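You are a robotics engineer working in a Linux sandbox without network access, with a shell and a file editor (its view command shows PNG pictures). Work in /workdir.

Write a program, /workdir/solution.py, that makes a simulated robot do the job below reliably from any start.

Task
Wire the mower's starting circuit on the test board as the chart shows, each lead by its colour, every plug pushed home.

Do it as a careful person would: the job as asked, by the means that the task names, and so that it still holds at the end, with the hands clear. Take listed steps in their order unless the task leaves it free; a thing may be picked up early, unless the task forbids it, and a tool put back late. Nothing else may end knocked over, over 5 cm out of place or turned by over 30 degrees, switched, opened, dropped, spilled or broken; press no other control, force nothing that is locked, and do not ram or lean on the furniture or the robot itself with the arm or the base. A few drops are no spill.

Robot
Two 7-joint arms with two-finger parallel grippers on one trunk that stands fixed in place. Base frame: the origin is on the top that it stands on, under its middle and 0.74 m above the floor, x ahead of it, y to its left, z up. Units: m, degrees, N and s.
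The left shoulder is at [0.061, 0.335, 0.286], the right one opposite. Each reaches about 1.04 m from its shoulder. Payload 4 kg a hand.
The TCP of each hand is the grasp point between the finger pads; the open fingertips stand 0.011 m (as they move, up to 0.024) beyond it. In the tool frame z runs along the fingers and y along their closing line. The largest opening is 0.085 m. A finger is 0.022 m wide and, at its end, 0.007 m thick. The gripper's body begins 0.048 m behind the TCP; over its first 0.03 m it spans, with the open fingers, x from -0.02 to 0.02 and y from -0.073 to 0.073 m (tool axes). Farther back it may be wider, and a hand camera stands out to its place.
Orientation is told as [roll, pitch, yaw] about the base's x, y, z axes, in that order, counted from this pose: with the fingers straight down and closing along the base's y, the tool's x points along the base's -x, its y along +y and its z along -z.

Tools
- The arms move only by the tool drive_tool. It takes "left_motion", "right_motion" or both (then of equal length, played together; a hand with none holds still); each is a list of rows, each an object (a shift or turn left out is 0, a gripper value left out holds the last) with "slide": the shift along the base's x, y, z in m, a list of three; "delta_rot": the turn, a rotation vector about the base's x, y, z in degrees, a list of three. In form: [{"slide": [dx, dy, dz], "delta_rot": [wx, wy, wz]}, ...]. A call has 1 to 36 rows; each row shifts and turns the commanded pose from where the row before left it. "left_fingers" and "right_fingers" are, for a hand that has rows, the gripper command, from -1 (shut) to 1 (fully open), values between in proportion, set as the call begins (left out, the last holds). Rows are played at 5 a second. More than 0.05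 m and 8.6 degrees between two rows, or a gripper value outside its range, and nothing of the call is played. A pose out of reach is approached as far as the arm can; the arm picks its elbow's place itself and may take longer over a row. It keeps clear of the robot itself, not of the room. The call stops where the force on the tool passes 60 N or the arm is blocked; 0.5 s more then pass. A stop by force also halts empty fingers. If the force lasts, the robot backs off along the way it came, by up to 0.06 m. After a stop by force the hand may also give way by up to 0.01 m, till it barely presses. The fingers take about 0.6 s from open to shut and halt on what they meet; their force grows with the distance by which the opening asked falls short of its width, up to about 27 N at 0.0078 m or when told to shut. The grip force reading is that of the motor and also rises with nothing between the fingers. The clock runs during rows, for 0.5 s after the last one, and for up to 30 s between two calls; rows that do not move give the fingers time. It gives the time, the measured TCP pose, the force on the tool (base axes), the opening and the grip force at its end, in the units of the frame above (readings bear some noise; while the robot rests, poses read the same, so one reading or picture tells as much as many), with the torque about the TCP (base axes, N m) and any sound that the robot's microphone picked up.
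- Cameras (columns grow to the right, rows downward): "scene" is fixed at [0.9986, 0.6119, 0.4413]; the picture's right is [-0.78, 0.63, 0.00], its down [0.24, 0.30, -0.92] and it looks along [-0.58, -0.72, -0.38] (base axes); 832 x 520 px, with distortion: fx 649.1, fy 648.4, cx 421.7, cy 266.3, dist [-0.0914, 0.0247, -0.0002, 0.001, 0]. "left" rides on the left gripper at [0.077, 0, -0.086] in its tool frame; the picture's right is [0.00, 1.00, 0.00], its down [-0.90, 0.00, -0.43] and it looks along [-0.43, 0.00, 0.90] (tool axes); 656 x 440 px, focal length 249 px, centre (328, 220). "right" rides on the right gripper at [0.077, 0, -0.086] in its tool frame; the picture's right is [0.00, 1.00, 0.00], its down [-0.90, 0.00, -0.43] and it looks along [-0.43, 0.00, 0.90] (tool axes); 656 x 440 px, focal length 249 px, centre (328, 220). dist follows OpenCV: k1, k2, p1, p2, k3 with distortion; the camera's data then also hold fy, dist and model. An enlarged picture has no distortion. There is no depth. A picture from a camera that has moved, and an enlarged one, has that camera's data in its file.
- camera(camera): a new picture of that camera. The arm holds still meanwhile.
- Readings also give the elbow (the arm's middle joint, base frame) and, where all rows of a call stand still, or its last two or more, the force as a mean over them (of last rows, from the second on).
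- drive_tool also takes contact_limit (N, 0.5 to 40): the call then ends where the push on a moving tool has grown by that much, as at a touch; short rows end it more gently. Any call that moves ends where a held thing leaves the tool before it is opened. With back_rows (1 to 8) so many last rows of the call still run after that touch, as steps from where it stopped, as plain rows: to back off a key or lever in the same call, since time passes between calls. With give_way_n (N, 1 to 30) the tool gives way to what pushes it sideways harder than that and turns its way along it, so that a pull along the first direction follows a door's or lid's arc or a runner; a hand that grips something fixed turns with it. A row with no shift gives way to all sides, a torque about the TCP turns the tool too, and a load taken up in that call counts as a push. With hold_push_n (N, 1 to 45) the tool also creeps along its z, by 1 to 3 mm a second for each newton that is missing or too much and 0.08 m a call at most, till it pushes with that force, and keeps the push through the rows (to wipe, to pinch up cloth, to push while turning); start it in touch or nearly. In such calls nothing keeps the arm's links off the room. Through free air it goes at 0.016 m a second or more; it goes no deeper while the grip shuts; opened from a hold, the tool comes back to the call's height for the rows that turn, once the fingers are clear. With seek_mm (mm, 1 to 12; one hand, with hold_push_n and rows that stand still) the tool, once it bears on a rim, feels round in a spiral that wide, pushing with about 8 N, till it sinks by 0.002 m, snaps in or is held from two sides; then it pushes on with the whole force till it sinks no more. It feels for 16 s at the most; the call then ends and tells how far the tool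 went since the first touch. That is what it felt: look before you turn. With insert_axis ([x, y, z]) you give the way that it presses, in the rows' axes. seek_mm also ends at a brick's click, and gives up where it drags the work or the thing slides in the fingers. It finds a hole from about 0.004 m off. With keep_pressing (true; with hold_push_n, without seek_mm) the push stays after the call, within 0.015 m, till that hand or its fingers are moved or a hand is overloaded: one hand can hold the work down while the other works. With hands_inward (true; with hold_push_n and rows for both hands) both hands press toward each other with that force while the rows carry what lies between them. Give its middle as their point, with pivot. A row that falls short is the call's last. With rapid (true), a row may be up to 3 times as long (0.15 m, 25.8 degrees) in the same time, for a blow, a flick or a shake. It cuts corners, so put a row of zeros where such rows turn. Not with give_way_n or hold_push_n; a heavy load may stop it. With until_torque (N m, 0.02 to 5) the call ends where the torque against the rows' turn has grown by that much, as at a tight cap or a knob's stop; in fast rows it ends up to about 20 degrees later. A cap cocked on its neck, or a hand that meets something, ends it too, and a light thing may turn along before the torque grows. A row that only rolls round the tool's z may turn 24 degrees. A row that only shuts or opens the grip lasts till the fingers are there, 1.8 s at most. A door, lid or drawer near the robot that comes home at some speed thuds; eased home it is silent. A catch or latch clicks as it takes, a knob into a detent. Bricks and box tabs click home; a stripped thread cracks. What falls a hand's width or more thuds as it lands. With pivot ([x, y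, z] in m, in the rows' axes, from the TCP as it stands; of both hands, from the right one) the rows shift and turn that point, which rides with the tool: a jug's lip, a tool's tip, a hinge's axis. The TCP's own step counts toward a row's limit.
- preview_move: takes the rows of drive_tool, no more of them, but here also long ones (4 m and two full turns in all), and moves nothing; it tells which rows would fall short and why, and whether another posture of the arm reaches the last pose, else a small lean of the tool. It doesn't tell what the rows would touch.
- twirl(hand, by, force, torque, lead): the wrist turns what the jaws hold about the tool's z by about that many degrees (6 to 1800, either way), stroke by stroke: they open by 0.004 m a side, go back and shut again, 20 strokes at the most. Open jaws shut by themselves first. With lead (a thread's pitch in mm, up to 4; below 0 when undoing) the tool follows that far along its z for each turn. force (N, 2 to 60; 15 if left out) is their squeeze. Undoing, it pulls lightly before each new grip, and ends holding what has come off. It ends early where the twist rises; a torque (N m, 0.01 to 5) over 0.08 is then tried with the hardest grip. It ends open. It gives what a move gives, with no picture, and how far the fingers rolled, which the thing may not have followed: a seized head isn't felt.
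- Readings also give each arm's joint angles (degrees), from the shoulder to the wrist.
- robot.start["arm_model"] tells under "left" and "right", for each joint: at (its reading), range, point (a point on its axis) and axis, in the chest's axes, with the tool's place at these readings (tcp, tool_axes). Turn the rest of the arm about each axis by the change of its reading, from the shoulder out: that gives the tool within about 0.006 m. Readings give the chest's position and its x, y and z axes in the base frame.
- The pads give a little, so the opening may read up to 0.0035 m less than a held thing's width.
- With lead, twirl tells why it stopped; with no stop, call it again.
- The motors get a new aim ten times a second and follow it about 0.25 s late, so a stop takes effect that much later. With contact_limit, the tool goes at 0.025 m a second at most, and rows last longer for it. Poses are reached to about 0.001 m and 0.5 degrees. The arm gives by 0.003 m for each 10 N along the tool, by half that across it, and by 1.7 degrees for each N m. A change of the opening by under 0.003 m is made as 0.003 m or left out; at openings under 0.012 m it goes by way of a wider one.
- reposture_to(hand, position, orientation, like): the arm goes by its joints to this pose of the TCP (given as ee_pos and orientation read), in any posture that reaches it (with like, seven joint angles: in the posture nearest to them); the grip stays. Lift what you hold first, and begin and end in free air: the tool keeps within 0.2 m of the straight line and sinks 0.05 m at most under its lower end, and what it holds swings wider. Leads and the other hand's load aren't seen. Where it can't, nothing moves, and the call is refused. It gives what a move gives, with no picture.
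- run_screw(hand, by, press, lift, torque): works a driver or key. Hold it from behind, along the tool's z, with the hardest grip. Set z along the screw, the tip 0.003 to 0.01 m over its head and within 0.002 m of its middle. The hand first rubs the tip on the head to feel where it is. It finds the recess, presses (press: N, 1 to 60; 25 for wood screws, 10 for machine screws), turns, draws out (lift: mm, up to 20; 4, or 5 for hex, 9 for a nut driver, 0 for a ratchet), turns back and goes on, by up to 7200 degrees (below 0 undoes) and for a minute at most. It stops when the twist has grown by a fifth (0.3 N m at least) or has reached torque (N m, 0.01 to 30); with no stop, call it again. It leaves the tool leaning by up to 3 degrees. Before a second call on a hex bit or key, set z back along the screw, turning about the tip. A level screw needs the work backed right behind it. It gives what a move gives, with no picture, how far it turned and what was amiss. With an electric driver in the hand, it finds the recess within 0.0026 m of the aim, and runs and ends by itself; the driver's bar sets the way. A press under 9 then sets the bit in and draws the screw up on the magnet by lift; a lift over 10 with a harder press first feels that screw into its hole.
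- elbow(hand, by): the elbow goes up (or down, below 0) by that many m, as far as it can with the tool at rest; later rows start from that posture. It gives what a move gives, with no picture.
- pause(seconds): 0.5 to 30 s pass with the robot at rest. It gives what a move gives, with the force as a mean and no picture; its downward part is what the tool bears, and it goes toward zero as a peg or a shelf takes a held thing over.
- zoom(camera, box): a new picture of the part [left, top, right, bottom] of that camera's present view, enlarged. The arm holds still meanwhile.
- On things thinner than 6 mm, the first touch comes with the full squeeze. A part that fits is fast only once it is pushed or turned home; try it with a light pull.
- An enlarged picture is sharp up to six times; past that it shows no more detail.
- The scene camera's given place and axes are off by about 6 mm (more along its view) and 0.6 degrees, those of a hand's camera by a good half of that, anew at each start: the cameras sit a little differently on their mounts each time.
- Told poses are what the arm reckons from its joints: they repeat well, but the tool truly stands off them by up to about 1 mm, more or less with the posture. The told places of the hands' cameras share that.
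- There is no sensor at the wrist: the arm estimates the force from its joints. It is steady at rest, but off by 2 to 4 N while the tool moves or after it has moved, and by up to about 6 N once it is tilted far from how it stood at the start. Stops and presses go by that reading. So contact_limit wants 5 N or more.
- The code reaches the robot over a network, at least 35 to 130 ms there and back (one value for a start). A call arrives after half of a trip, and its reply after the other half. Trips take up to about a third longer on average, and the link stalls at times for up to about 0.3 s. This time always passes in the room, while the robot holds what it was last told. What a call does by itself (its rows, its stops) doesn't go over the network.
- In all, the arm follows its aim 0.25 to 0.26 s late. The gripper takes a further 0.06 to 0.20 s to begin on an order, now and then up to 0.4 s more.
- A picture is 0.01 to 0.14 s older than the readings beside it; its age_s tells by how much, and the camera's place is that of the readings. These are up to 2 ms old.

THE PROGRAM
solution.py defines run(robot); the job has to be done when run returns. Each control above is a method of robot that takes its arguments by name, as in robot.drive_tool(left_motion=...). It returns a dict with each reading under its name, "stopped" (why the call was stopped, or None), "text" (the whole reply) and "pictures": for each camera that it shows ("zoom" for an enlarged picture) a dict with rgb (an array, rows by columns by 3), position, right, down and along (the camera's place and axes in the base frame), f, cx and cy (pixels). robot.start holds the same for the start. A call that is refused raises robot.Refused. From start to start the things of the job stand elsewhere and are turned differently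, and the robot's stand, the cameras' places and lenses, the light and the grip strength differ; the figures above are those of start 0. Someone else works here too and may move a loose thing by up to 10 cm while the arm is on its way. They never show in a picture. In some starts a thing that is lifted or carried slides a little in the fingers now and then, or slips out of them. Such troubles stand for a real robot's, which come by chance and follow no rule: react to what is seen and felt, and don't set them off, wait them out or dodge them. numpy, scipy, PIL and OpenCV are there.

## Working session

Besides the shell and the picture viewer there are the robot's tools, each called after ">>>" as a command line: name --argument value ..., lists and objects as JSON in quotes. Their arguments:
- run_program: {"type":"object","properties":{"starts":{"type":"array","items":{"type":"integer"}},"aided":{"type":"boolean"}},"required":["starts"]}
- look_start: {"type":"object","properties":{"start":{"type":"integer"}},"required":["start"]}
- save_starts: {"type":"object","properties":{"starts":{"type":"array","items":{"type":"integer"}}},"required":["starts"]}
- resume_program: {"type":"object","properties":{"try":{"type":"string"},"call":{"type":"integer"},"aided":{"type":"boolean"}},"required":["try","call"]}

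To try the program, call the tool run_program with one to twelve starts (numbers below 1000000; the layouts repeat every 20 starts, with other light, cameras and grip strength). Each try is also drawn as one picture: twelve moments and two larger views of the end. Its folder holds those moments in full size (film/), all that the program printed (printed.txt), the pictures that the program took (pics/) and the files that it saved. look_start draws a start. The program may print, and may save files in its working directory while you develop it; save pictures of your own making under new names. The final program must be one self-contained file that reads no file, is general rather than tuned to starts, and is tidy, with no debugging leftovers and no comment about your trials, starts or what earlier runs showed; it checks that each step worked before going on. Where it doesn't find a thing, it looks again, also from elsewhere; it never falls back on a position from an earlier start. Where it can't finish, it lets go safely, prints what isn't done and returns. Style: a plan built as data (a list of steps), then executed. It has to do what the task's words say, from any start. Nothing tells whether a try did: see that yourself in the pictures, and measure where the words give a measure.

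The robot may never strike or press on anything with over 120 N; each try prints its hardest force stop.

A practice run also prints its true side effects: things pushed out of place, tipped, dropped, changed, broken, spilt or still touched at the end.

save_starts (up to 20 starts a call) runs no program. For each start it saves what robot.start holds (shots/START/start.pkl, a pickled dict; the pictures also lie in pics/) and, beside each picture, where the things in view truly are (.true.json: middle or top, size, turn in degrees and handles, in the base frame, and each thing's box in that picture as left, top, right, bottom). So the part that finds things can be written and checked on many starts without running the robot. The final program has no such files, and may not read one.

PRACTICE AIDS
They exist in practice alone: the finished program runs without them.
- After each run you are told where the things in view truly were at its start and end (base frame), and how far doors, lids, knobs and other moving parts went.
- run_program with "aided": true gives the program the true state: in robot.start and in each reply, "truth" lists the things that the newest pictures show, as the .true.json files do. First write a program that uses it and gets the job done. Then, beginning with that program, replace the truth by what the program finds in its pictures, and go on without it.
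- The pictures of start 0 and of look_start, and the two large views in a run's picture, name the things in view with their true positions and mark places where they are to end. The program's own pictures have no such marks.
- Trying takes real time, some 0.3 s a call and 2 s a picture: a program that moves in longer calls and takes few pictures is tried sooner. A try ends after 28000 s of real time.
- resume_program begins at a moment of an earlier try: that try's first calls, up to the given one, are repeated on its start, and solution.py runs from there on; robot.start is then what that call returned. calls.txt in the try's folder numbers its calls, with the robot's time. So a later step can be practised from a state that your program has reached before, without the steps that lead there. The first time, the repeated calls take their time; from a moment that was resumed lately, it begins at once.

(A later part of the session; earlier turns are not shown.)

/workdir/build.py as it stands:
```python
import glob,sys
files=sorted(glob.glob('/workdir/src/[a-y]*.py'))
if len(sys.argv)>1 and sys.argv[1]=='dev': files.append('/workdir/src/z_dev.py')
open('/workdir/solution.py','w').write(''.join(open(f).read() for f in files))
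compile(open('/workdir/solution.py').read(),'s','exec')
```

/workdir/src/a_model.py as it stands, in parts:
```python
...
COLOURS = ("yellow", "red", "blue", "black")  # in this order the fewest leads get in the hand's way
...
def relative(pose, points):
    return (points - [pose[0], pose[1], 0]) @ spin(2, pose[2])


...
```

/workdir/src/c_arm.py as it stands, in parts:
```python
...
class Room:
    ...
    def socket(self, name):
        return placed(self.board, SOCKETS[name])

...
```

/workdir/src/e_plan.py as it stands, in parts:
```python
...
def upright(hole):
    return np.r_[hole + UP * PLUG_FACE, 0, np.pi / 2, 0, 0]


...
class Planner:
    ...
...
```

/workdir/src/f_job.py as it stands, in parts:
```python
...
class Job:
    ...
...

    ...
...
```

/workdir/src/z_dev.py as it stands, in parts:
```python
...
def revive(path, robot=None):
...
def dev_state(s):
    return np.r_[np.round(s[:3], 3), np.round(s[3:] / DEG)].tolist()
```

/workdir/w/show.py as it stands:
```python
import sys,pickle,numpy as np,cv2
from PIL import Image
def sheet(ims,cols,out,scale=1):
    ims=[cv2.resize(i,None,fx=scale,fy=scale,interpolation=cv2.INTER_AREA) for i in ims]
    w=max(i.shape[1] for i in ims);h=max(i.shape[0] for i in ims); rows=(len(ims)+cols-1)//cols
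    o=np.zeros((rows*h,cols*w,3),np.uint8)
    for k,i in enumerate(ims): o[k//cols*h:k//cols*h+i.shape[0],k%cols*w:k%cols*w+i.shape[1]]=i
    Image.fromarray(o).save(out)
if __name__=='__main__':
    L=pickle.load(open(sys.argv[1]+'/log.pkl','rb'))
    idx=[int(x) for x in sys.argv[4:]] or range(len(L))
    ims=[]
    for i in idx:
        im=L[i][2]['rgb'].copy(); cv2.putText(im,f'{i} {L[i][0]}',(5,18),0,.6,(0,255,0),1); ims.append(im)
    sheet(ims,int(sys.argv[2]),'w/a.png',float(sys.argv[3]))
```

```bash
        aside *= 0.035 * np.sign((aside[:, :2] * (states[:, :2] - self.room.board[:2])).sum(1))[:, None]
        over = moved(states, 0.065 * UP - 0.0175 * (1 + np.cos(states[:, 6:])) * heading(states[:, 3]))
        return np.stack([moved(over, aside), over, raised(states, 0.04), states], 1)

    def carry_cost(self, ways):
        """The cost of twisting the cord and of passing close over the board."""
        inner = ways[:, 1:-1]
        ends = inner[..., None, :3] + np.outer([0, PLUG_TIP], [1, 0, 0]) @ transposed(plug_frames(inner))
        clearance = self.room.low_things(ends).min((1, 2)) - PLUG_RADIUS
        return 0.15 * (ways[:, -1, 3] - ways[:, 0, 3]) ** 2 + 2 * crowding(clearance - 0.005, 0.03)

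    def grips(self, hand, state, grips, count, seating=False):
        """The best few states of the hand at the plug in this state, their own costs and their whole costs.
        With seating, the hand brings the plug there; else it comes to take it."""
        turns = np.arange(24) * 15 * DEG if stands_up(state) else span(14 * DEG, 7 * DEG)
        turn = np.tile(turns, len(grips))
        states = np.c_[state[:5] + np.outer(turn, np.eye(5)[3]), np.repeat(grips, len(turns), 0)]
        costs = self.chance(len(states))
        if not stands_up(state):
            costs += 8 * turn ** 2 + 0.3 * np.abs(states[:, 5])
        elif self.partner is not None:  # the cord should leave away from the hand
            costs += 0.8 * np.maximum(np.cos(turn - bearing(self.partner[:3] - state[:3])) + 0.2, 0) ** 2
        ways = np.stack([raised(states, 0.05), states], 1) if seating else self.approach(states)
        totals = self.rate(hand, ways, costs)[0]
        best = cheapest(totals, count)
        return states[best], costs[best], totals[best]

    def seats(self, hand, socket, grip, count):
        return self.grips(hand, upright(self.room.socket(socket)), [grip], count, seating=True)

    def best_way(self, hand, starts, ends, drop, cost=0.0, hanging=False):
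        """The best move that takes the plug at one of the starts and brings it down by drop to one of the ends."""
        (starts, start_costs), (ends, end_costs) = starts[:2], ends[:2]
        if not len(starts) or not len(ends):
            return NO_MOVE
        ways, first, last = carry(raised(starts, 0.04), raised(ends, drop), hanging)
        costs = cost + start_costs[first] + end_costs[last] + self.carry_cost(ways)
        ways = np.concatenate([self.approach(starts[first]), ways, raised(ways[:, -1:], -drop)], 1)
        costs, joints = self.rate(hand, ways, costs, self.rig.joints(hand))
        return Move(costs.min(), hand, ways[costs.argmin()], joints[costs.argmin()])

    def to_socket(self, state, socket):
        """The best move of the plug from this state straight into the socket."""
        moves, drop = [], PLUG_TIP - PLUG_FACE + HOVER + 0.015
        for hand in HANDS:
            for grip in UPRIGHT_GRIPS:
                starts = self.grips(hand, state, [grip], 2)
                if len(starts[0]):
                    cost = 3 * (grip[0] - 30 * DEG) ** 2  # a level hand pushes poorly
                    moves.append(self.best_way(hand, starts, self.seats(hand, socket, grip, 10), drop, cost))
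        return best_move(moves)

    def to_standing(self, socket):
        """The best move of an empty hand up to the plug in this socket, for pushing it."""
        moves = []
        for hand in HANDS:
            states, costs, _ = self.grips(hand, upright(self.room.socket(socket)), PRESSING_GRIPS, 20)
            if len(states):
                ways = self.approach(states)
                costs, joints = self.rate(hand, ways, costs + 2 * (states[:, 5] - 55 * DEG) ** 2, self.rig.joints(hand))
                moves.append(Move(costs.min(), hand, ways[costs.argmin()], joints[costs.argmin()]))
        return best_move(moves)

    def ease(self, state, socket):
        """A quick guess at the cost of the best move from this state straight into the socket."""
        costs = [np.inf]
        for hand in HANDS:
            for grip in UPRIGHT_GRIPS:
                start, end = self.grips(hand, state, [grip], 1)[2], self.seats(hand, socket, grip, 1)[2]
                costs += list(start + end) if len(start) and len(end) else []
        return min(costs)

    def onward(self, spots, socket):
        """For each spot, the cost of going on from there into the socket, also if the plug turns a little."""
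        costs = np.full(len(spots), np.inf)
        for hand in HANDS:
            for grip in UPRIGHT_GRIPS:
                seat = self.seats(hand, socket, grip, 1)[2]
                if len(seat):
                    gripped = np.c_[spots[:, :5], np.tile(grip, (len(spots), 1))][:, None]
                    gripped = gripped + np.outer([-12 * DEG, 0, 12 * DEG], np.eye(7)[3])
                    costs = np.minimum(costs, self.rate(hand, gripped)[0] + seat)
        return costs

    def bare_spots(self, yaws):
        """States of the plug on bare table, with these yaws."""
        places = placed(self.room.board, grid(span(0.33, 0.02), span(0.6, 0.02), [PLUG_RADIUS]))
        places = places[self.table.free_round(places, self.colour) > 0.02]
        return np.c_[np.repeat(places, len(yaws), 0), np.tile(grid(yaws, [0], [0], [0]), (len(places), 1))]

    def room_along(self, spots, distances):
        """How far the table is bare round the plug's line, at these distances ahead of it."""
        points = spots[:, None, :3] + np.array(distances)[:, None] * heading(spots[:, 3:4])
        return self.table.free_round(points, self.colour).min(1)

    def to_spot(self, state, socket):
        """The best move of the plug to a spot, with its cord at ease, from where it can go into the socket."""
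        spots = self.bare_spots(span(45 * DEG, 15 * DEG))
        costs = 2 * spots[:, 3] ** 2 + 2 * np.linalg.norm(spots[:, :3] - state[:3], axis=1)
        spots[:, 3] += bearing(spots[:, :3] - (state if self.partner is None else self.partner)[:3])
        costs += 2 * crowding(self.room_along(spots, [-0.04, -0.015, 0.015]) - 0.012, 0.035)
        shortfall = self.shortfall(spots)
        costs += 10 * np.abs(shortfall + 0.02) + (crowding(0.005 - shortfall, 0.01) if self.anchored else 0)
        best = cheapest(costs, 1000)
        return self.lay(state, spots[best], costs[best] + self.onward(spots[best], socket))

    def lay_out(self, state, sockets):
        """The best move that lifts the whole lead by this plug and lays it out on bare table."""
        spots = self.bare_spots(np.arange(24) * 15 * DEG)
        costs = 6 * crowding(self.room_along(spots, np.linspace(-0.24, 0.03, 10)) - 0.01, 0.07)
        best = cheapest(costs, 1500)
        spots, costs, onward = spots[best], costs[best], 8
        far_ends = spots[:, :3] - 0.18 * heading(spots[:, 3])
        for socket in sockets:
            distance = np.linalg.norm(far_ends - self.room.socket(socket), axis=1)
            onward = np.minimum(onward, 0.5 * self.onward(spots, socket) + 20 * np.maximum(distance - 0.22, 0))
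        return self.lay(state, spots, costs + onward, hanging=True)

    def lay(self, state, spots, costs, hanging=False):
        """The best move of the plug from this state to one of the spots, which have these costs."""
        best, left, moves = [], costs + self.chance(len(costs)), []
        while len(best) < 40 and np.isfinite(left).any():  # the cheapest spots that differ from one another
            best.append(left.argmin())
            change = spots - spots[best[-1]]
            left[(np.linalg.norm(change[:, :2], axis=1) < 0.03) & (np.abs(wrap(change[:, 3])) < 25 * DEG)] = np.inf
        for hand in HANDS if best else ():
            starts = self.grips(hand, state, UPRIGHT_GRIPS if stands_up(state) else LYING_GRIPS, 8)
            for start, cost in zip(*starts[:2]):
                ends = np.c_[spots[best, :5], np.tile(start[5:], (len(best), 1))]
                few = cheapest(self.rate(hand, ends[:, None], costs[best])[0], 8)
                moves.append(self.best_way(hand, (start[None], cost[None]), (ends[few], costs[best][few]), 0.04, 0, hanging))
        return best_move(moves)


EOF
cat > src/e_touch.py <<'EOF'
# ---------------------------------------------------------------------------------------------
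# Handling a plug
# ---------------------------------------------------------------------------------------------

# Where the pin is tried: the plug may have turned in the fingers by so many steps, or be so many steps aside.
PECKS = np.array([(0, 0), (1, 0), (-1, 0), (0, 1), (0, -1), (2, 0), (-2, 0), (3, 0), (-3, 0),
                  (1.3, 1), (1.3, -1), (-1.3, 1), (-1.3, -1), (4, 0), (-4, 0)]) * [2.8 * DEG, 0.0016]
# The pin's round that pushes a cord off a socket: away from the hand, and aside.
SWEEP = np.array([(0, 0), (14, 0), (7, 10), (-10, 10), (-22, 0), (-10, -10), (7, -10), (14, 0)]) * 0.001
SHOULDER = 0.0307  # fingers that bear on a plug's shoulder come lower than this over the socket once it is home


class Grasp:
    """One hand's work on one plug, along a planned move."""

    def __init__(self, rig, move, colour):
        self.rig, self.room, self.move, self.hand, self.colour = rig, rig.room, move, move.hand, colour
        self.held = None  # the plug in the tool's frame
        self.trail = []  # the joint angles by which it has been carried
        self.near = False  # whether the fingers may be round a plug

    def plug(self):
        position, rotation = self.rig.pose(self.hand)
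        return Plug(self.held.score, position + rotation @ self.held.middle, rotation @ self.held.axis)

    def picture(self, plug, margin):
        return self.rig.picture(self.hand, plug_ends(plug), margin)

    def is_clear(self, pose):
        return np.isfinite(self.room.hand_cost(self.hand, *pose, hand_balls(OPEN)))

    # ---- taking it ----

    def reach(self):
        """Brings the open fingers round the plug, and gives the plug."""
        rig, states = self.rig, self.move.states
        rig.go(self.hand, self.move.joints[0])
        plug = Plug(0, states[GRIPPED, :3], plug_frames(states[GRIPPED])[:, 0])
        if stands_up(states[GRIPPED]):
            self.near = True
            rig.drive(self.hand, [tool_poses(state) for state in states[1:GRIPPED]])
            if rig.drive(self.hand, [tool_poses(states[GRIPPED])], step=0.003, contact_limit=12)["stopped"]:
                raise Trouble("something is in the way to its plug")
            return plug
        plug, self.near = self.look_closely(plug), True
        return plug if self.descend(self.state_at(plug)) < 0.0025 else self.plough(plug)

    def look_closely(self, expected):
        """Measures the lying plug from two places close by."""
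        views = [self.picture(expected, 0.025)]
        self.rig.drive(self.hand, [tool_poses(self.move.states[1])])
        views.append(self.picture(expected, 0.025))
        spotted = [plug for view in views for plug in spot_near(view, self.colour, self.room.board, expected.middle, 0.012, 1)
                   if plug.axis @ expected.axis > 0.85 and plug.score > 0.56]
        plugs = [fit_plug(views, self.colour, plug, spin(2, bearing(plug.axis)), (0.004, 0.0015, 0.003, 0.1, 0.12))
                 for plug in spotted + [expected]]
        plug = max(plugs, key=lambda plug: plug.score - 8 * np.linalg.norm(plug.middle - expected.middle))
        note("close", [round(float(p.score), 2) for p in spotted], round(plug.score, 2), 1000 * (plug.middle - expected.middle))
        if plug.score < (0.22 if spotted else 0.5):
            raise Stuck("its plug isn't where it was seen")
        dev_compare(self, "lying", plug)
        return plug

    def state_at(self, plug):
        """The planned grip, fitted to the plug as it was measured."""
        planned, state = self.move.states[GRIPPED], state_of(plug)
        yaw = state[3] + np.clip(wrap(planned[3] - state[3]), -14 * DEG, 14 * DEG)
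        return np.r_[state[:2], max(state[2], PLUG_RADIUS), yaw, np.clip(state[4], -0.2, 0.2), planned[5:]]

    def descend(self, state):
        """Lowers the hand into this state, and tells how high above it the fingers were stopped."""
        self.rig.drive(self.hand, [tool_poses(raised(state, height)) for height in (0.025, 0.016)])
        self.rig.drive(self.hand, [tool_poses(state)], step=0.0015, contact_limit=7)
        gap = (self.rig.pose(self.hand)[0] - tool_poses(state)[0])[2]
        note("   gap mm", 1000 * gap)
        return gap

    def plough(self, plug):
        """Where something lies close beside the plug: sets the fingers down further along and pushes it aside."""
        rig, hand, state = self.rig, self.hand, self.state_at(plug)
        for along in (0.028, 0.05, -0.04):
            landing = moved(state, along * heading(state[3]))
            if self.is_clear(tool_poses(landing)):
                rig.shift(hand, 0.015 * UP)
                if self.descend(landing) < 0.0025:
                    rig.drive(hand, [tool_poses(raised(state, 0.001))], step=0.002, contact_limit=10)
                    plug = fit_plug([self.picture(plug, 0.015)], self.colour, plug, plug_frames(state), (0.005, 0.002, 0.001, 0.1, 0.03))
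                    dev_compare(self, "ploughed", plug)
                    rig.drive(hand, [tool_poses(self.state_at(plug))], step=0.002, contact_limit=7)
                    return plug
        rig.shift(hand, 0.015 * UP)
        if self.descend(state) > 0.005:
            raise Stuck("there is no room for the fingers beside its plug")
        return plug

    def take(self):
        """Grips the plug and lifts it."""
        rig, hand, plug = self.rig, self.hand, self.reach()
        rig.set_fingers(hand, 0.0)
        if rig.opening(hand) > 0.0135:  # a cord lies alongside: grip above it
            rig.set_fingers(hand, OPEN)
            rig.shift(hand, 0.0035 * UP)
            rig.set_fingers(hand, 0.0)
        if abs(rig.opening(hand) - 0.0118) > 0.0017:
            raise Stuck(f"the fingers shut to {rig.opening(hand):.4f} m, which isn't a plug alone")
        position, rotation = rig.pose(hand)
        in_plane = np.array([1, 0, 1])
        self.held = Plug(plug.score, (plug.middle - position) @ rotation * in_plane, unit(plug.axis @ rotation * in_plane))
        rig.shift(hand, UP * 0.04, step=0.005)
        self.trail = [rig.joints(hand)]
        self.measure()

    def check_hold(self):
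        if self.rig.opening(self.hand) < 0.009:
            self.held = None
            raise Trouble("its plug slipped out of the fingers")

    def measure(self):
        """Makes sure of the plug in the fingers and measures how it sits there."""
        self.check_hold()
        (position, rotation), plug = self.rig.pose(self.hand), self.plug()
        views, frame = [self.picture(plug, 0.01)], np.c_[plug.axis, rotation[:, 1], np.cross(plug.axis, rotation[:, 1])]
        kept = fit_plug(views, self.colour, plug, frame, (0.001, 0.0003, 0.0006, 0.008, 0.035))
        slid = fit_plug(views, self.colour, plug, frame, (0.003, 0.0004, 0.002, 0.015, 0.15))
        dev_compare(self, "prior", plug)
        dev_compare(self, "kept", kept)
        dev_compare(self, "slid", slid)
        plug = slid if slid.score > kept.score + 0.04 else kept
        self.held = Plug(plug.score, (plug.middle - position) @ rotation, plug.axis @ rotation)

    # ---- carrying it ----

    def carry(self):
        """Carries the plug along the move, short of its last state."""
        for joints in self.move.joints[GRIPPED + 2:-1]:
            self.rig.hop(self.hand, joints)
            self.trail.append(joints)
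            self.check_hold()

    def pose_for(self, middle, axis):
        """The tool's pose, turned least from its present one, that puts the held plug there."""
        rotation = self.rig.pose(self.hand)[1]
        rotation = Rotation.align_vectors(axis, rotation @ self.held.axis)[0].as_matrix() @ rotation
        return middle - rotation @ self.held.middle, rotation

    def lower(self, state):
        """Lowers the plug, from just above, into this state or till it touches."""
        position, rotation = tool_poses(state)
        self.rig.drive(self.hand, [(position + 0.015 * UP, rotation)])
        self.rig.drive(self.hand, [(position + 0.001 * UP, rotation)], step=0.0015, contact_limit=7)
        self.held = None

    def put_back(self):
        """Takes the plug back the way it came; where that fails, sets it down where it is."""
        try:
            self.rig.shift(self.hand, 0.02 * UP)
            for joints in self.trail[::-1]:
                self.rig.hop(self.hand, joints)
            self.lower(self.move.states[GRIPPED])
        except Trouble:
            self.rig.shift(self.hand, -UP * (self.plug().middle[2] - PLUG_RADIUS), step=0.005, contact_limit=7)

    def let_go(self):
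        """Puts back what the hand still holds, opens the fingers and draws them back."""
        rig, hand = self.rig, self.hand
        if self.held is not None:
            self.put_back()
        if self.near:
            self.held, self.near = None, False
            rig.set_fingers(hand, OPEN)
            position, rotation = rig.pose(hand)
            poses = [(position - back * rotation[:, 2] + 0.01 * UP, rotation) for back in (0.03, 0.05, 0.07)]
            poses = poses[:1] + [pose for pose in poses[1:] if self.is_clear(pose)]
            rig.drive(hand, poses + [(poses[-1][0] + 0.05 * UP, rotation)], step=0.008)

    # ---- plugging it in ----

    def depth(self, hole):
        return (hole - plug_ends(self.plug())[1])[2]

    def push(self, force):
        return self.rig.shift(self.hand, -UP * 0.034, step=0.001, contact_limit=force)

    def sight_hole(self, socket):
        """Holds the plug upright over the socket; gives where the camera shows its hole, and how well, up to 1."""
        hole = self.room.socket(socket)
        self.rig.drive(self.hand, [self.pose_for(hole + UP * (PLUG_TIP + HOVER), -UP)])
        seen, score = find_socket(self.rig.picture(self.hand, hole, 0.015), hole)
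        note("socket", round(score, 2), 1000 * (seen - hole))
        return (seen if score > 0.3 else hole), score

    def sweep(self, hole):
        """Pushes aside, with the pin, a cord that may lie on the socket."""
        rig, hand = self.rig, self.hand
        position, rotation = self.pose_for(hole + UP * (PLUG_TIP + 0.0015), -UP)
        places = position + SWEEP @ [unit(rotation[:, 2] * [1, 1, 0]), rotation[:, 1]]
        rig.drive(hand, [(places[0], rotation)], step=0.002, contact_limit=6)
        rig.drive(hand, [(place, rotation) for place in places if self.is_clear((place, rotation))], step=0.004, contact_limit=8)
        rig.shift(hand, HOVER * UP)
        self.measure()

    def insert(self, socket, sweep):
        """Lines the plug up over the socket and feels for the hole till the pin is in it. Gives where that was."""
        rig, hand = self.rig, self.hand
        self.measure()
        hole, score = self.sight_hole(socket)
        if sweep:
            self.sweep(hole)
            hole, score = self.sight_hole(socket)
        aside, measured = rig.pose(hand)[1][:, 1], self.held
        for turn, offset in PECKS:
            axis = spin(1, turn) @ measured.axis
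            self.held = measured._replace(middle=measured.middle + 0.006 * (axis - measured.axis), axis=axis)
            rig.settle(hand, self.pose_for(hole + offset * aside + UP * (PLUG_TIP + 0.003), -UP))
            rig.shift(hand, -UP * 0.01, step=0.0008, contact_limit=7)
            touch = self.depth(hole)
            note("peck", round(turn / DEG), offset, "depth", 1000 * touch)
            if touch > 0.003:
                reply = self.push(15)
                depth = self.depth(hole)
                note("push 15", 1000 * depth, rig.opening(hand), reply.get("heard"))
                if depth > max(0.0072, touch + 0.0015) or "snap" in str(reply.get("heard")):
                    place, self.held = self.plug().middle, None
                    return np.r_[(place[:2] + hole[:2]) / 2, self.room.socket(socket)[2]]
            self.check_hold()
            rig.shift(hand, UP * (0.003 + max(self.depth(hole), 0)), step=0.004)
            if touch > 0.003:
                self.held = measured
                self.measure()
                measured = self.held
        raise Trouble(f"the hole of {socket} wasn't found")

    def push_home(self, hole):
        """Pushes the plug that stands in the hole by its shoulder. Tells "home", "proud" or, with no plug there, "gone"."""
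        rig, hand, rotation = self.rig, self.hand, self.rig.pose(self.hand)[1]
        corner = FINGERTIP - [PAD_HALF * np.sign(rotation[2, 0]), 0, 0]  # the pads' lowest corner
        for reach, force in ((0.002, 34), (0.003, 40)):
            neck = hole + UP * (PLUG_FACE + 0.0185) + reach * unit(rotation[:, 2] * [1, 1, 0])
            rig.set_fingers(hand, OPEN)
            rig.settle(hand, (neck - rotation @ corner, rotation))
            rig.set_fingers(hand, 0.0)
            if rig.opening(hand) < 0.002:
                note("no neck")
                return "gone"
            pinch = rig.opening(hand)
            reply = self.push(force)
            height = (carried(*rig.pose(hand), corner[None])[0] - hole)[2]
            note("shoulder", force, "tilt", round(np.arcsin(-rotation[2, 2]) / DEG), pinch, rig.opening(hand), "h", 1000 * height, reply.get("heard"))
            if 0.025 < height < SHOULDER:
                return "home"
        return "proud"


EOF
python3 - <<'EOF'
s=open('/workdir/src/f_job.py').read()
a=s.index('    # ---- finding a lead ----')
s=s[:a]+'''    # ---- finding a lead ----

    def search(self, low, high, colours, toward=UP):
        """Looks at the table between two corners in the board's frame and gives the plugs there, by colour."""
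        rig, room, spotted = self.rig, self.room, {colour: [] for colour in colours}
        place = placed(room.board, grid(*np.linspace(low, high, 4).T, [0.0]))
        hand = rig.look_at(place[room.tall_things(place, "left") > 0], 0.38, toward=toward)
        view = rig.picture(hand)
        steep = np.linalg.norm((self.table.points - view.eye)[..., :2], axis=-1) < 1.3 * view.eye[2]
        self.table.update(view, room.in_sight(view, hand, self.table.points) & steep)
        counts = np.ceil(np.subtract(high, low) / 0.25)
        size = np.subtract(high, low) / counts
        for corner in low + size * grid(*map(np.arange, counts)):
            points = raster(room.board, corner - 0.04, corner + size + 0.04, 0.001)
            view = rig.picture(hand, points[::20, ::20].reshape(-1, 3), 0.015)
            allowed = np.zeros(points.shape[:2], bool)
            inner = points[35:-35, 35:-35]
            allowed[35:-35, 35:-35] = room.in_sight(view, hand, inner) & (inner[..., 2] < 0.02)
            for colour in colours:
                spotted[colour] += spot_plugs(view, colour, points, allowed, 4)
        return {colour: distinct([self.confirm(hand, colour, plug) for plug in distinct(plugs, 0.52)[:4]], SURE)
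                for colour, plugs in spotted.items()}

    def confirm(self, hand, colour, plug):
        """The plug that was spotted, as an enlarged picture shows it."""
        view = self.rig.picture(hand, plug.middle, 0.05)
        spotted = spot_near(view, colour, self.room.board, plug.middle, 0.008, 1)[0]
        fitted = fit_plug([view], colour, spotted, spin(2, bearing(spotted.axis)), (0.002, 0.001, 0.0005, 0.08, 0.04))
        dev_found(self, colour, plug, spotted, fitted)
        return fitted._replace(score=spotted.score if fitted.score > 0.2 else 0.0)

    def survey_table(self):
        """Maps the table on both sides of the board and notes where the leads lie."""
        self.table = Table(self.room.board)
        for low, high in AREAS[:2]:
            for colour, plugs in self.search(low, high, COLOURS).items():
                self.sightings[colour] = distinct(self.sightings[colour] + plugs, SURE)[:2]

    def locate(self, colour, attempt):
        """The lead's loose plugs, as far as they are found: sought where they were last seen and then all round."""
        anchors, areas, plugs = [self.room.socket(name) for name in self.seated(colour)], list(AREAS), []
        centres = anchors + [plug.middle for plug in self.sightings[colour]]
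        if centres:
            centre = relative(self.room.board, np.array(centres))[:, :2].mean(0)
            areas = [area for area in areas if box_distance(centre, *area) < (0.25 if anchors else 1)]
            areas.sort(key=lambda area: box_distance(centre, *area))
        if self.sightings[colour]:
            seen = relative(self.room.board, np.array(centres[len(anchors):]))[:, :2].mean(0)
            areas.insert(0, (seen - 0.12, seen + 0.12))
        for low, high in areas:
            toward = unit(UP + 0.5 * min(attempt, 1) * heading(self.room.board[2] + 2.2 * (attempt - 1)))
            try:
                plugs = distinct(plugs + self.search(low, high, [colour], toward)[colour], SURE)
            except Trouble:
                continue
            ends = anchors or [plug.middle for plug in plugs[:1]]
            plugs = [plug for plug in plugs if np.linalg.norm(plug.middle - ends[0]) < self.length(colour)]
            plugs = plugs[:2 - len(anchors)]
            if len(plugs + anchors) == 2:
                break
        if not plugs:
            raise Stuck("no loose plug of it was found")
        self.sightings[colour] = plugs
        return plugs

    # ---- wiring ----

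    def seated(self, colour):
        return [name for name in self.wiring[colour] if name in self.room.plugged]

    def length(self, colour):
        return np.linalg.norm(np.subtract(*[SOCKETS[name] for name in self.wiring[colour]])) + LEAD_SPARE

    def planner(self, colour, partner):
        return Planner(self.rig, self.table, colour, self.length(colour), partner, min(0.6 * self.failures[colour], 2.5))

    def partner_of(self, colour, socket):
        """The state of the lead's plug in its other socket, if it is there."""
        return next((upright(self.room.socket(name)) for name in self.seated(colour) if name != socket), None)

    @contextmanager
    def grasp(self, move, colour):
        """A hand's work on a plug, which ends with the plug set down and the hand clear, come what may."""
        if move.hand is None:
            raise Stuck("no way was found to handle its plug")
        note("move", move.hand, round(move.cost, 1), dev_state(move.states[GRIPPED]), dev_state(move.states[-1]))
        grasp = Grasp(self.rig, move, colour)
        try:
            yield grasp
        finally:
            grasp.let_go()

    def wire(self, colour):
        """Puts both plugs of this lead home in their sockets. Where a plug stays out of reach, it lays the lead out anew."""
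        stuck = 0
        for _ in range(12):
            dev_checkpoint(self)
            try:
                if self.proud & set(self.wiring[colour]):
                    self.mend(colour, (self.proud & set(self.wiring[colour])).pop())
                elif len(self.seated(colour)) == 2:
                    return
                elif stuck >= 2:
                    stuck = 1
                    self.lay_out(colour)
                    stuck = 0
                else:
                    self.advance(colour, self.locate(colour, self.failures[colour]))
                    stuck = 0
            except Trouble as trouble:
                print(f"{colour} lead: {trouble}")
                note("TROUBLE", trouble)
                self.failures[colour] += 1
                stuck += isinstance(trouble, Stuck)
        raise Trouble("it took too many attempts")

    def tasks(self, colour, plugs):
        """What could be done next: a plug's state, its socket, its planner and the cost of what that leaves to do."""
        free = [name for name in self.wiring[colour] if name not in self.room.plugged]
        if len(free) == 1:
            return [(state_of(plugs[0]), free[0], self.planner(colour, self.partner_of(colour, free[0])), 0.0)]
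        tasks = []
        for plug, mate in zip(plugs, plugs[::-1]):
            for socket, last in (free, free[::-1]):
                later = self.planner(colour, upright(self.room.socket(socket)))
                rest = later.trailing(state_of(mate))
                dragged = np.linalg.norm(rest[:3] - mate.middle)
                gap = box_distance(relative(self.room.board, rest[:3]), *BOARD_BOXES[0][:2])
                cost = min(later.ease(rest, last), 5) + 15 * dragged + 12 * crowding(max(gap - 0.02, 0), 0.05)
                planner = self.planner(colour, None if mate is plug else state_of(mate))
                tasks.append((state_of(plug), socket, planner, cost + planner.chance(1)[0]))
        return sorted(tasks, key=lambda task: task[3])

    def advance(self, colour, plugs):
        """Puts one more plug of the lead into its socket, or lays it where that can be done."""
        least, move, socket = np.inf, NO_MOVE, None
        tasks = self.tasks(colour, plugs)
        for direct, toll, floor in ((True, 0.0, 1.0), (False, 1.0, 4.5)):
            for state, name, planner, later in tasks:
                if later + floor < least:
                    option = planner.to_socket(state, name) if direct else planner.to_spot(state, name)
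                    note("   option", name, direct, round(later, 1), round(option.cost, 1), option.hand)
                    if option.cost + later + toll < least:
                        least, move, socket = option.cost + later + toll, option, name if direct else None
        with self.grasp(move, colour) as grasp:
            grasp.take()
            grasp.carry()
            if socket is None:
                self.lay_down(grasp)
            else:
                self.seat(grasp, socket, grasp.insert(socket, socket in self.blocked))
        dev_seated(self, grasp, socket)

    def lay_down(self, grasp):
        end = grasp.move.states[-1]
        grasp.lower(end)
        self.sightings[grasp.colour] = [Plug(1, end[:3] - back * heading(end[3]), heading(end[3])) for back in (0, 0.1)]

    def seat(self, grasp, socket, hole):
        """Pushes home the plug that the hand is at, and notes how it then stands."""
        self.room.plugged.add(socket)
        self.proud.add(socket)
        outcome = grasp.push_home(hole)
        if outcome != "home":
            raise Trouble(f"its plug in {socket} is {outcome}")
        self.proud.remove(socket)

    def mend(self, colour, socket):
        """Pushes again, from a better side, a plug that may not be home. If that doesn't do, it draws the plug out."""
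        self.room.plugged.discard(socket)
        move, outcome = self.planner(colour, self.partner_of(colour, socket)).to_standing(socket), "proud"
        try:
            with self.grasp(move, colour) as grasp:
                grasp.reach()
                outcome = grasp.push_home(self.room.socket(socket))
            if outcome == "proud":
                self.blocked.add(socket)
                self.draw_out(colour, socket)
                outcome = "gone"
        finally:
            if outcome != "gone":
                self.room.plugged.add(socket)
            if outcome != "proud":
                self.proud.discard(socket)

    def draw_out(self, colour, socket):
        """Pulls the plug out of this socket and lays it on the table, with the whole lead if that is loose."""
        state, planner = upright(self.room.socket(socket)), self.planner(colour, self.partner_of(colour, socket))
        self.room.plugged.discard(socket)
        move = planner.to_spot(state, socket) if planner.anchored else planner.lay_out(state, self.wiring[colour])
        try:
            with self.grasp(move, colour) as grasp:
                grasp.take()
                grasp.carry()
                self.lay_down(grasp)
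        except Trouble:
            self.room.plugged.add(socket)
            self.proud.add(socket)
            raise

    def lay_out(self, colour):
        """Lifts the whole lead by a plug that can be reached and lays it out on bare table."""
        for socket in self.seated(colour):
            return self.draw_out(colour, socket)
        plugs, planner = self.locate(colour, self.failures[colour]), self.planner(colour, None)
        with self.grasp(best_move(planner.lay_out(state_of(plug), self.wiring[colour]) for plug in plugs), colour) as grasp:
            grasp.take()
            grasp.carry()
            self.lay_down(grasp)

    def inspect(self):
        """Looks at every plug from the front, and doubts those that no picture shows home."""
        rig, room = self.rig, self.room
        doubted = {name: colour for colour in COLOURS for name in self.wiring[colour]}
        for side in np.radians([0, 40, -40]):
            homes = {name: Plug(0, room.socket(name) + UP * PLUG_FACE, -UP) for name in doubted}
            toward = unit(heading(room.board[2] + side) + 0.7 * UP)
            hand = rig.look_at(np.array([home.middle for home in homes.values()]), 0.33, toward=toward)
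            for name, home in homes.items():
                view = rig.picture(hand, plug_ends(home), 0.02)
                plug = fit_plug([view], doubted[name], home, np.eye(3)[:, [2, 0, 1]], (0.003, 0.0007, 0.0007, 0.02, 0.02))
                dev_inspect(self, view, name, doubted[name], home, plug)

    def park(self):
        for hand in HANDS:
            self.rig.park(hand)


'''
s=s.replace('''def distinct(plugs):
    """Of the plugs that are sure enough, the best one at each place, the surest first."""''','''SURE = 0.62  # the least score of a plug in an enlarged picture


def distinct(plugs, least):
    """Of the plugs with at least this score, the best one at each place, the surest first."""''')
s=s.replace("if plug.score > 0.25 and all(np.linalg.norm(plug.middle - better.middle) > 0.015 for better in kept):","if plug.score > least and all(np.linalg.norm(plug.middle - better.middle) > 0.01 for better in kept):")
s=s.replace("(0.25, -0.5))]\n\n\nSURE","(0.25, -0.5))]\nSURE")
s=s.replace('''        self.sightings = {}  # colour: where its loose plugs were last seen
        self.grasp = None  # the hand that is at a plug
''','''        self.sightings = {colour: [] for colour in COLOURS}  # where each lead's loose plugs were last seen
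        self.failures = dict.fromkeys(COLOURS, 0)
        self.proud = set()  # the sockets whose plugs may not be home
        self.blocked = set()  # the sockets where something has kept a plug from going home
''')
a=s.index('        rig, room, seen, rotations = self.rig'); b=s.index('    def calibrate_camera')
s=s[:a]+'''        rig, room, seen, rotations = self.rig, self.room, {}, []
        near = np.r_[placed(room.board, [-0.2, 0, 0])[:2], room.board[2]]
        for attempt in range(7):
            places = grid([-0.3, 0, 0.3], [0, 0.15, 0.3])
            if seen:
                unread = [place for name, place in CHART_TERMINALS.items() if name not in seen]
                places = np.r_[places * [0.6, 1], np.resize(unread or places, (27, 2)) + np.tile(span(0.02, 0.02), 9)[:, None]]
            facing = spin(2, near[2]) @ spin(1, 45 * DEG) @ UP
            hand = rig.look_at(placed(near, on_chart(*places.T)), 0.5, toward=facing, unlike=rotations[-2:] if attempt > 1 else [])
            rotations.append(rig.pose(hand)[1])
            chart, score = find_chart(rig.picture(hand), near, (0.12, 0.25), 20 * DEG, 0.005)
            note("chart", near, chart, score)
            if score < 0.35 and not seen:
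                continue
            near = chart if score > 0.35 else near
            view = rig.picture(hand, placed(near, on_chart(*grid([-0.21, 0.21], [0, 0.3]).T)), 0.02)
            near = find_chart(view, near, (0.018, 0.03), 4 * DEG, 0.002)[0]
            seen.update(read_chart(view, near))
            room.chart = near if seen else None
            wiring = {colour: [name for name in seen if seen[name] == colour] for colour in COLOURS}
            note(room.chart, len(seen))
            if all(len(sockets) == 2 for sockets in wiring.values()):
                self.wiring = wiring
                return
        raise Trouble("the chart couldn't be read")

'''+s[b:]
open('/workdir/src/f_job.py','w').write(s)
for f,a,b in [('a_model','from collections import namedtuple\n','from collections import namedtuple\nfrom contextlib import contextmanager\n'),('c_arm','self.plugged = []','self.plugged = set()'),('g_run','for colour in COLOURS],\n','for colour in COLOURS],\n    ("inspect the plugs", Job.inspect),\n    ("park the hands", Job.park),\n')]:
    p=f'/workdir/src/{f}.py'; s=open(p).read(); assert a in s; open(p,'w').write(s.replace(a,b))
s=open('/workdir/src/z_dev.py').read()
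a=s.index('def dev_check(job'); b=s.index('def dev_state')
s=s[:a]+'''def dev_found(job, colour, plug, spotted, fitted):
    T = true_plugs(DEV["truth"], colour)
    err = min([np.linalg.norm(t[0] - fitted.middle - 0.004 * fitted.axis) for t in T], default=1)
    note("   found", colour, "TRUE" if err < 0.01 else "FALSE", round(float(plug.score), 2), round(float(spotted.score), 2), round(float(fitted.score), 2),
         np.round(relative(job.room.board, fitted.middle), 3).tolist(), round(float(bearing(fitted.axis)) / DEG), round(1000 * err, 1))


def dev_height(job, name, colour):
    home = job.room.socket(name) + UP * 0.011
    T = [t[0] - home for t in true_plugs(DEV["truth"], colour)]
    return np.round(1000 * min(T, key=np.linalg.norm)) if T else None


def dev_seated(job, grasp, socket):
    if socket and DEV["truth"]:
        job.rig.picture(grasp.hand)
        note("SEATED", socket, dev_height(job, socket, grasp.colour))


def dev_inspect(job, view, name, colour, home, plug):
    note("inspect", name, round(float(plug.score), 2), np.round(1000 * (plug.middle - home.middle), 1), "socket", round(float(find_socket(view, job.room.socket(name))[1]), 2),
         "true", dev_height(job, name, colour))


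'''+s[b:]
s=s.replace('    d["grasp"] = None\n','')
s=s.replace('''    checkpoint(job, len(PLAN))
''','''    checkpoint(job, len(PLAN))
    print("plugged", len(job.room.plugged), "proud", job.proud, "failures", list(job.failures.values()))
''')
open('/workdir/src/z_dev.py','w').write(s)
EOF
python3 build.py dev; python3 -m pyflakes solution.py 2>&1 | head; grep -n "state_in_hand\|find_plugs\|board_shift" solution.py
```

```text
python3.13: No module named pyflakes
```

```bash
cd /workdir; python3 - <<'EOF'
p='src/f_job.py'; s=open(p).read()
a='''                    stuck = 1
                    self.lay_out(colour)
                    stuck = 0
'''
assert a in s
open(p,'w').write(s.replace(a,'''                    stuck = 0
                    self.lay_out(colour)
'''))
EOF
cat > w/t25.py <<'EOF'
from dev import *
for run in sys.argv[1:]:
    d='/workdir/runs/'+run
    st=sorted(glob.glob(d+'/state_*.pkl'),key=lambda s:int(s.split('_')[-1][:-4])); _,job=revive(st[-2])
    job.failures=dict.fromkeys(COLOURS,0); job.room.plugged=set(); job.proud=set(); job.blocked=set()
    job.wiring={'red':['battery +','solenoid IN'],'black':['battery -','motor -'],'yellow':['solenoid COIL','switch START'],'blue':['solenoid OUT','motor +']}
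    print(run,job.room.board)
    def show(w,m,t):
        print('  ',w,round(float(m.cost),1),m.hand,*([] if m.hand is None else [dev_state(np.r_[relative(job.room.board,m.states[k,:3]),m.states[k,3:]]) for k in (3,-1)]),f'{time.time()-t:.0f}s')
    for col in COLOURS:
        for sock in job.wiring[col]:
            pl=job.planner(col,None)
            t=time.time(); show(f'press {sock}',pl.to_standing(sock),t)
            t=time.time(); show(f'layout {sock}',pl.lay_out(upright(job.room.socket(sock)),job.wiring[col]),t)
        job.room.plugged|=set(job.wiring[col])
EOF
cd w; python3 t25.py 016_start104 016_start108 2>&1 | cut -c1-190
```

```text
016_start104 [ 0.4133 -0.0991 -0.0023]
   press solenoid COIL 0.4 right [-0.057, 0.053, 0.087, 315.0, 90.0, 60.0, 180.0] [-0.057, 0.053, 0.087, 315.0, 90.0, 60.0, 180.0] 0s
   layout solenoid COIL 6.2 right [-0.057, 0.053, 0.087, 105.0, 90.0, 48.0, 0.0] [-0.24, -0.24, 0.006, 135.0, 0.0, 48.0, 0.0] 5s
   press switch START 0.4 right [0.053, -0.089, 0.067, 300.0, 90.0, 60.0, 180.0] [0.053, -0.089, 0.067, 300.0, 90.0, 60.0, 180.0] 0s
   layout switch START 5.8 right [0.053, -0.089, 0.067, 105.0, 90.0, 48.0, 0.0] [-0.24, -0.24, 0.006, 135.0, 0.0, 48.0, 0.0] 5s
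   press battery + 0.4 right [-0.052, -0.102, 0.113, 330.0, 90.0, 60.0, 180.0] [-0.052, -0.102, 0.113, 330.0, 90.0, 60.0, 180.0] 0s
   layout battery + 3.8 right [-0.052, -0.102, 0.113, 285.0, 90.0, 48.0, 0.0] [-0.18, -0.38, 0.006, 180.0, 0.0, 48.0, 0.0] 6s
   press solenoid IN 0.4 left [-0.057, 0.099, 0.087, 30.0, 90.0, 60.0, 0.0] [-0.057, 0.099, 0.087, 30.0, 90.0, 60.0, 0.0] 0s
   layout solenoid IN 3.7 right [-0.057, 0.099, 0.087, 120.0, 90.0, 37.0, 180.0] [-0.18, -0.38, 0.006, 180.0, 0.0, 37.0, 180.0] 6s
   press solenoid OUT 0.4 left [-0.057, 0.145, 0.087, 30.0, 90.0, 60.0, 0.0] [-0.057, 0.145, 0.087, 30.0, 90.0, 60.0, 0.0] 0s
   layout solenoid OUT 5.0 left [-0.057, 0.145, 0.087, 60.0, 90.0, 41.0, 0.0] [-0.06, 0.28, 0.006, 180.0, 0.0, 41.0, 0.0] 3s
   press motor + 0.4 right [0.053, 0.052, 0.067, 300.0, 90.0, 60.0, 180.0] [0.053, 0.052, 0.067, 300.0, 90.0, 60.0, 180.0] 0s
   layout motor + 7.4 left [0.053, 0.052, 0.067, 195.0, 90.0, 48.0, 0.0] [-0.16, 0.44, 0.006, 180.0, 0.0, 48.0, 0.0] 3s
   press battery - 0.4 right [-0.052, -0.17, 0.113, 300.0, 90.0, 60.0, 180.0] [-0.052, -0.17, 0.113, 300.0, 90.0, 60.0, 180.0] 0s
   layout battery - 4.6 right [-0.052, -0.17, 0.113, 270.0, 90.0, 41.0, 0.0] [-0.3, -0.34, 0.006, 165.0, 0.0, 41.0, 0.0] 4s
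   press motor - 0.4 right [0.053, 0.006, 0.067, 300.0, 90.0, 60.0, 180.0] [0.053, 0.006, 0.067, 300.0, 90.0, 60.0, 180.0] 0s
   layout motor - 4.8 right [0.053, 0.006, 0.067, 270.0, 90.0, 48.0, 0.0] [-0.3, -0.34, 0.006, 165.0, 0.0, 48.0, 0.0] 4s
016_start108 [ 0.2123 -0.499   0.002 ]
   press solenoid COIL 0.4 right [-0.057, 0.053, 0.087, 300.0, 90.0, 60.0, 0.0] [-0.057, 0.053, 0.087, 300.0, 90.0, 60.0, 0.0] 0s
   layout solenoid COIL 5.2 right [-0.057, 0.053, 0.087, 255.0, 90.0, 48.0, 0.0] [-0.08, -0.36, 0.006, 195.0, 0.0, 48.0, 0.0] 3s
   press switch START 0.4 right [0.053, -0.089, 0.067, 270.0, 90.0, 60.0, 0.0] [0.053, -0.089, 0.067, 270.0, 90.0, 60.0, 0.0] 0s
   layout switch START 6.2 right [0.053, -0.089, 0.067, 45.0, 90.0, 48.0, 0.0] [0.18, 0.42, 0.006, 90.0, 0.0, 48.0, 0.0] 3s
   press battery + 0.4 right [-0.052, -0.102, 0.113, 270.0, 90.0, 60.0, 0.0] [-0.052, -0.102, 0.113, 270.0, 90.0, 60.0, 0.0] 0s
   layout battery + 5.2 right [-0.052, -0.102, 0.113, 15.0, 90.0, 48.0, 0.0] [0.14, -0.3, 0.006, 15.0, 0.0, 48.0, 0.0] 3s
   press solenoid IN 0.4 left [-0.057, 0.099, 0.087, 30.0, 90.0, 60.0, 180.0] [-0.057, 0.099, 0.087, 30.0, 90.0, 60.0, 180.0] 0s
   layout solenoid IN 5.4 right [-0.057, 0.099, 0.087, 345.0, 90.0, 48.0, 0.0] [0.14, -0.3, 0.006, 375.0, 0.0, 48.0, 0.0] 3s
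   press solenoid OUT 0.5 left [-0.057, 0.145, 0.087, 30.0, 90.0, 60.0, 0.0] [-0.057, 0.145, 0.087, 30.0, 90.0, 60.0, 0.0] 0s
   layout solenoid OUT 3.7 left [-0.057, 0.145, 0.087, 30.0, 90.0, 23.0, 180.0] [-0.1, 0.32, 0.006, 165.0, 0.0, 23.0, 180.0] 4s
   press motor + 0.4 right [0.053, 0.052, 0.067, 300.0, 90.0, 60.0, 0.0] [0.053, 0.052, 0.067, 300.0, 90.0, 60.0, 0.0] 0s
   layout motor + 3.8 right [0.053, 0.052, 0.067, 255.0, 90.0, 37.0, 180.0] [-0.08, 0.26, 0.006, 180.0, 0.0, 37.0, 180.0] 4s
   press battery - 0.4 right [-0.052, -0.17, 0.113, 255.0, 90.0, 60.0, 0.0] [-0.052, -0.17, 0.113, 255.0, 90.0, 60.0, 0.0] 0s
   layout battery - 3.2 right [-0.052, -0.17, 0.113, 30.0, 90.0, 41.0, 0.0] [0.14, -0.28, 0.006, 15.0, 0.0, 41.0, 0.0] 2s
   press motor - 0.4 right [0.053, 0.006, 0.067, 285.0, 90.0, 60.0, 0.0] [0.053, 0.006, 0.067, 285.0, 90.0, 60.0, 0.0] 0s
   layout motor - 3.1 right [0.053, 0.006, 0.067, 270.0, 90.0, 48.0, 0.0] [-0.08, -0.34, 0.006, 195.0, 0.0, 48.0, 0.0] 2s
```

```bash
cd /workdir; sed -i 's/places = placed(self.room.board, grid(span(0.33, 0.02), span(0.6, 0.02), \[PLUG_RADIUS\]))/places = placed(self.room.board, grid(span(0.2, 0.02), span(0.6, 0.02), [PLUG_RADIUS]))/' src/e_plan.py; python3 build.py dev
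```

```text
(no output)
```

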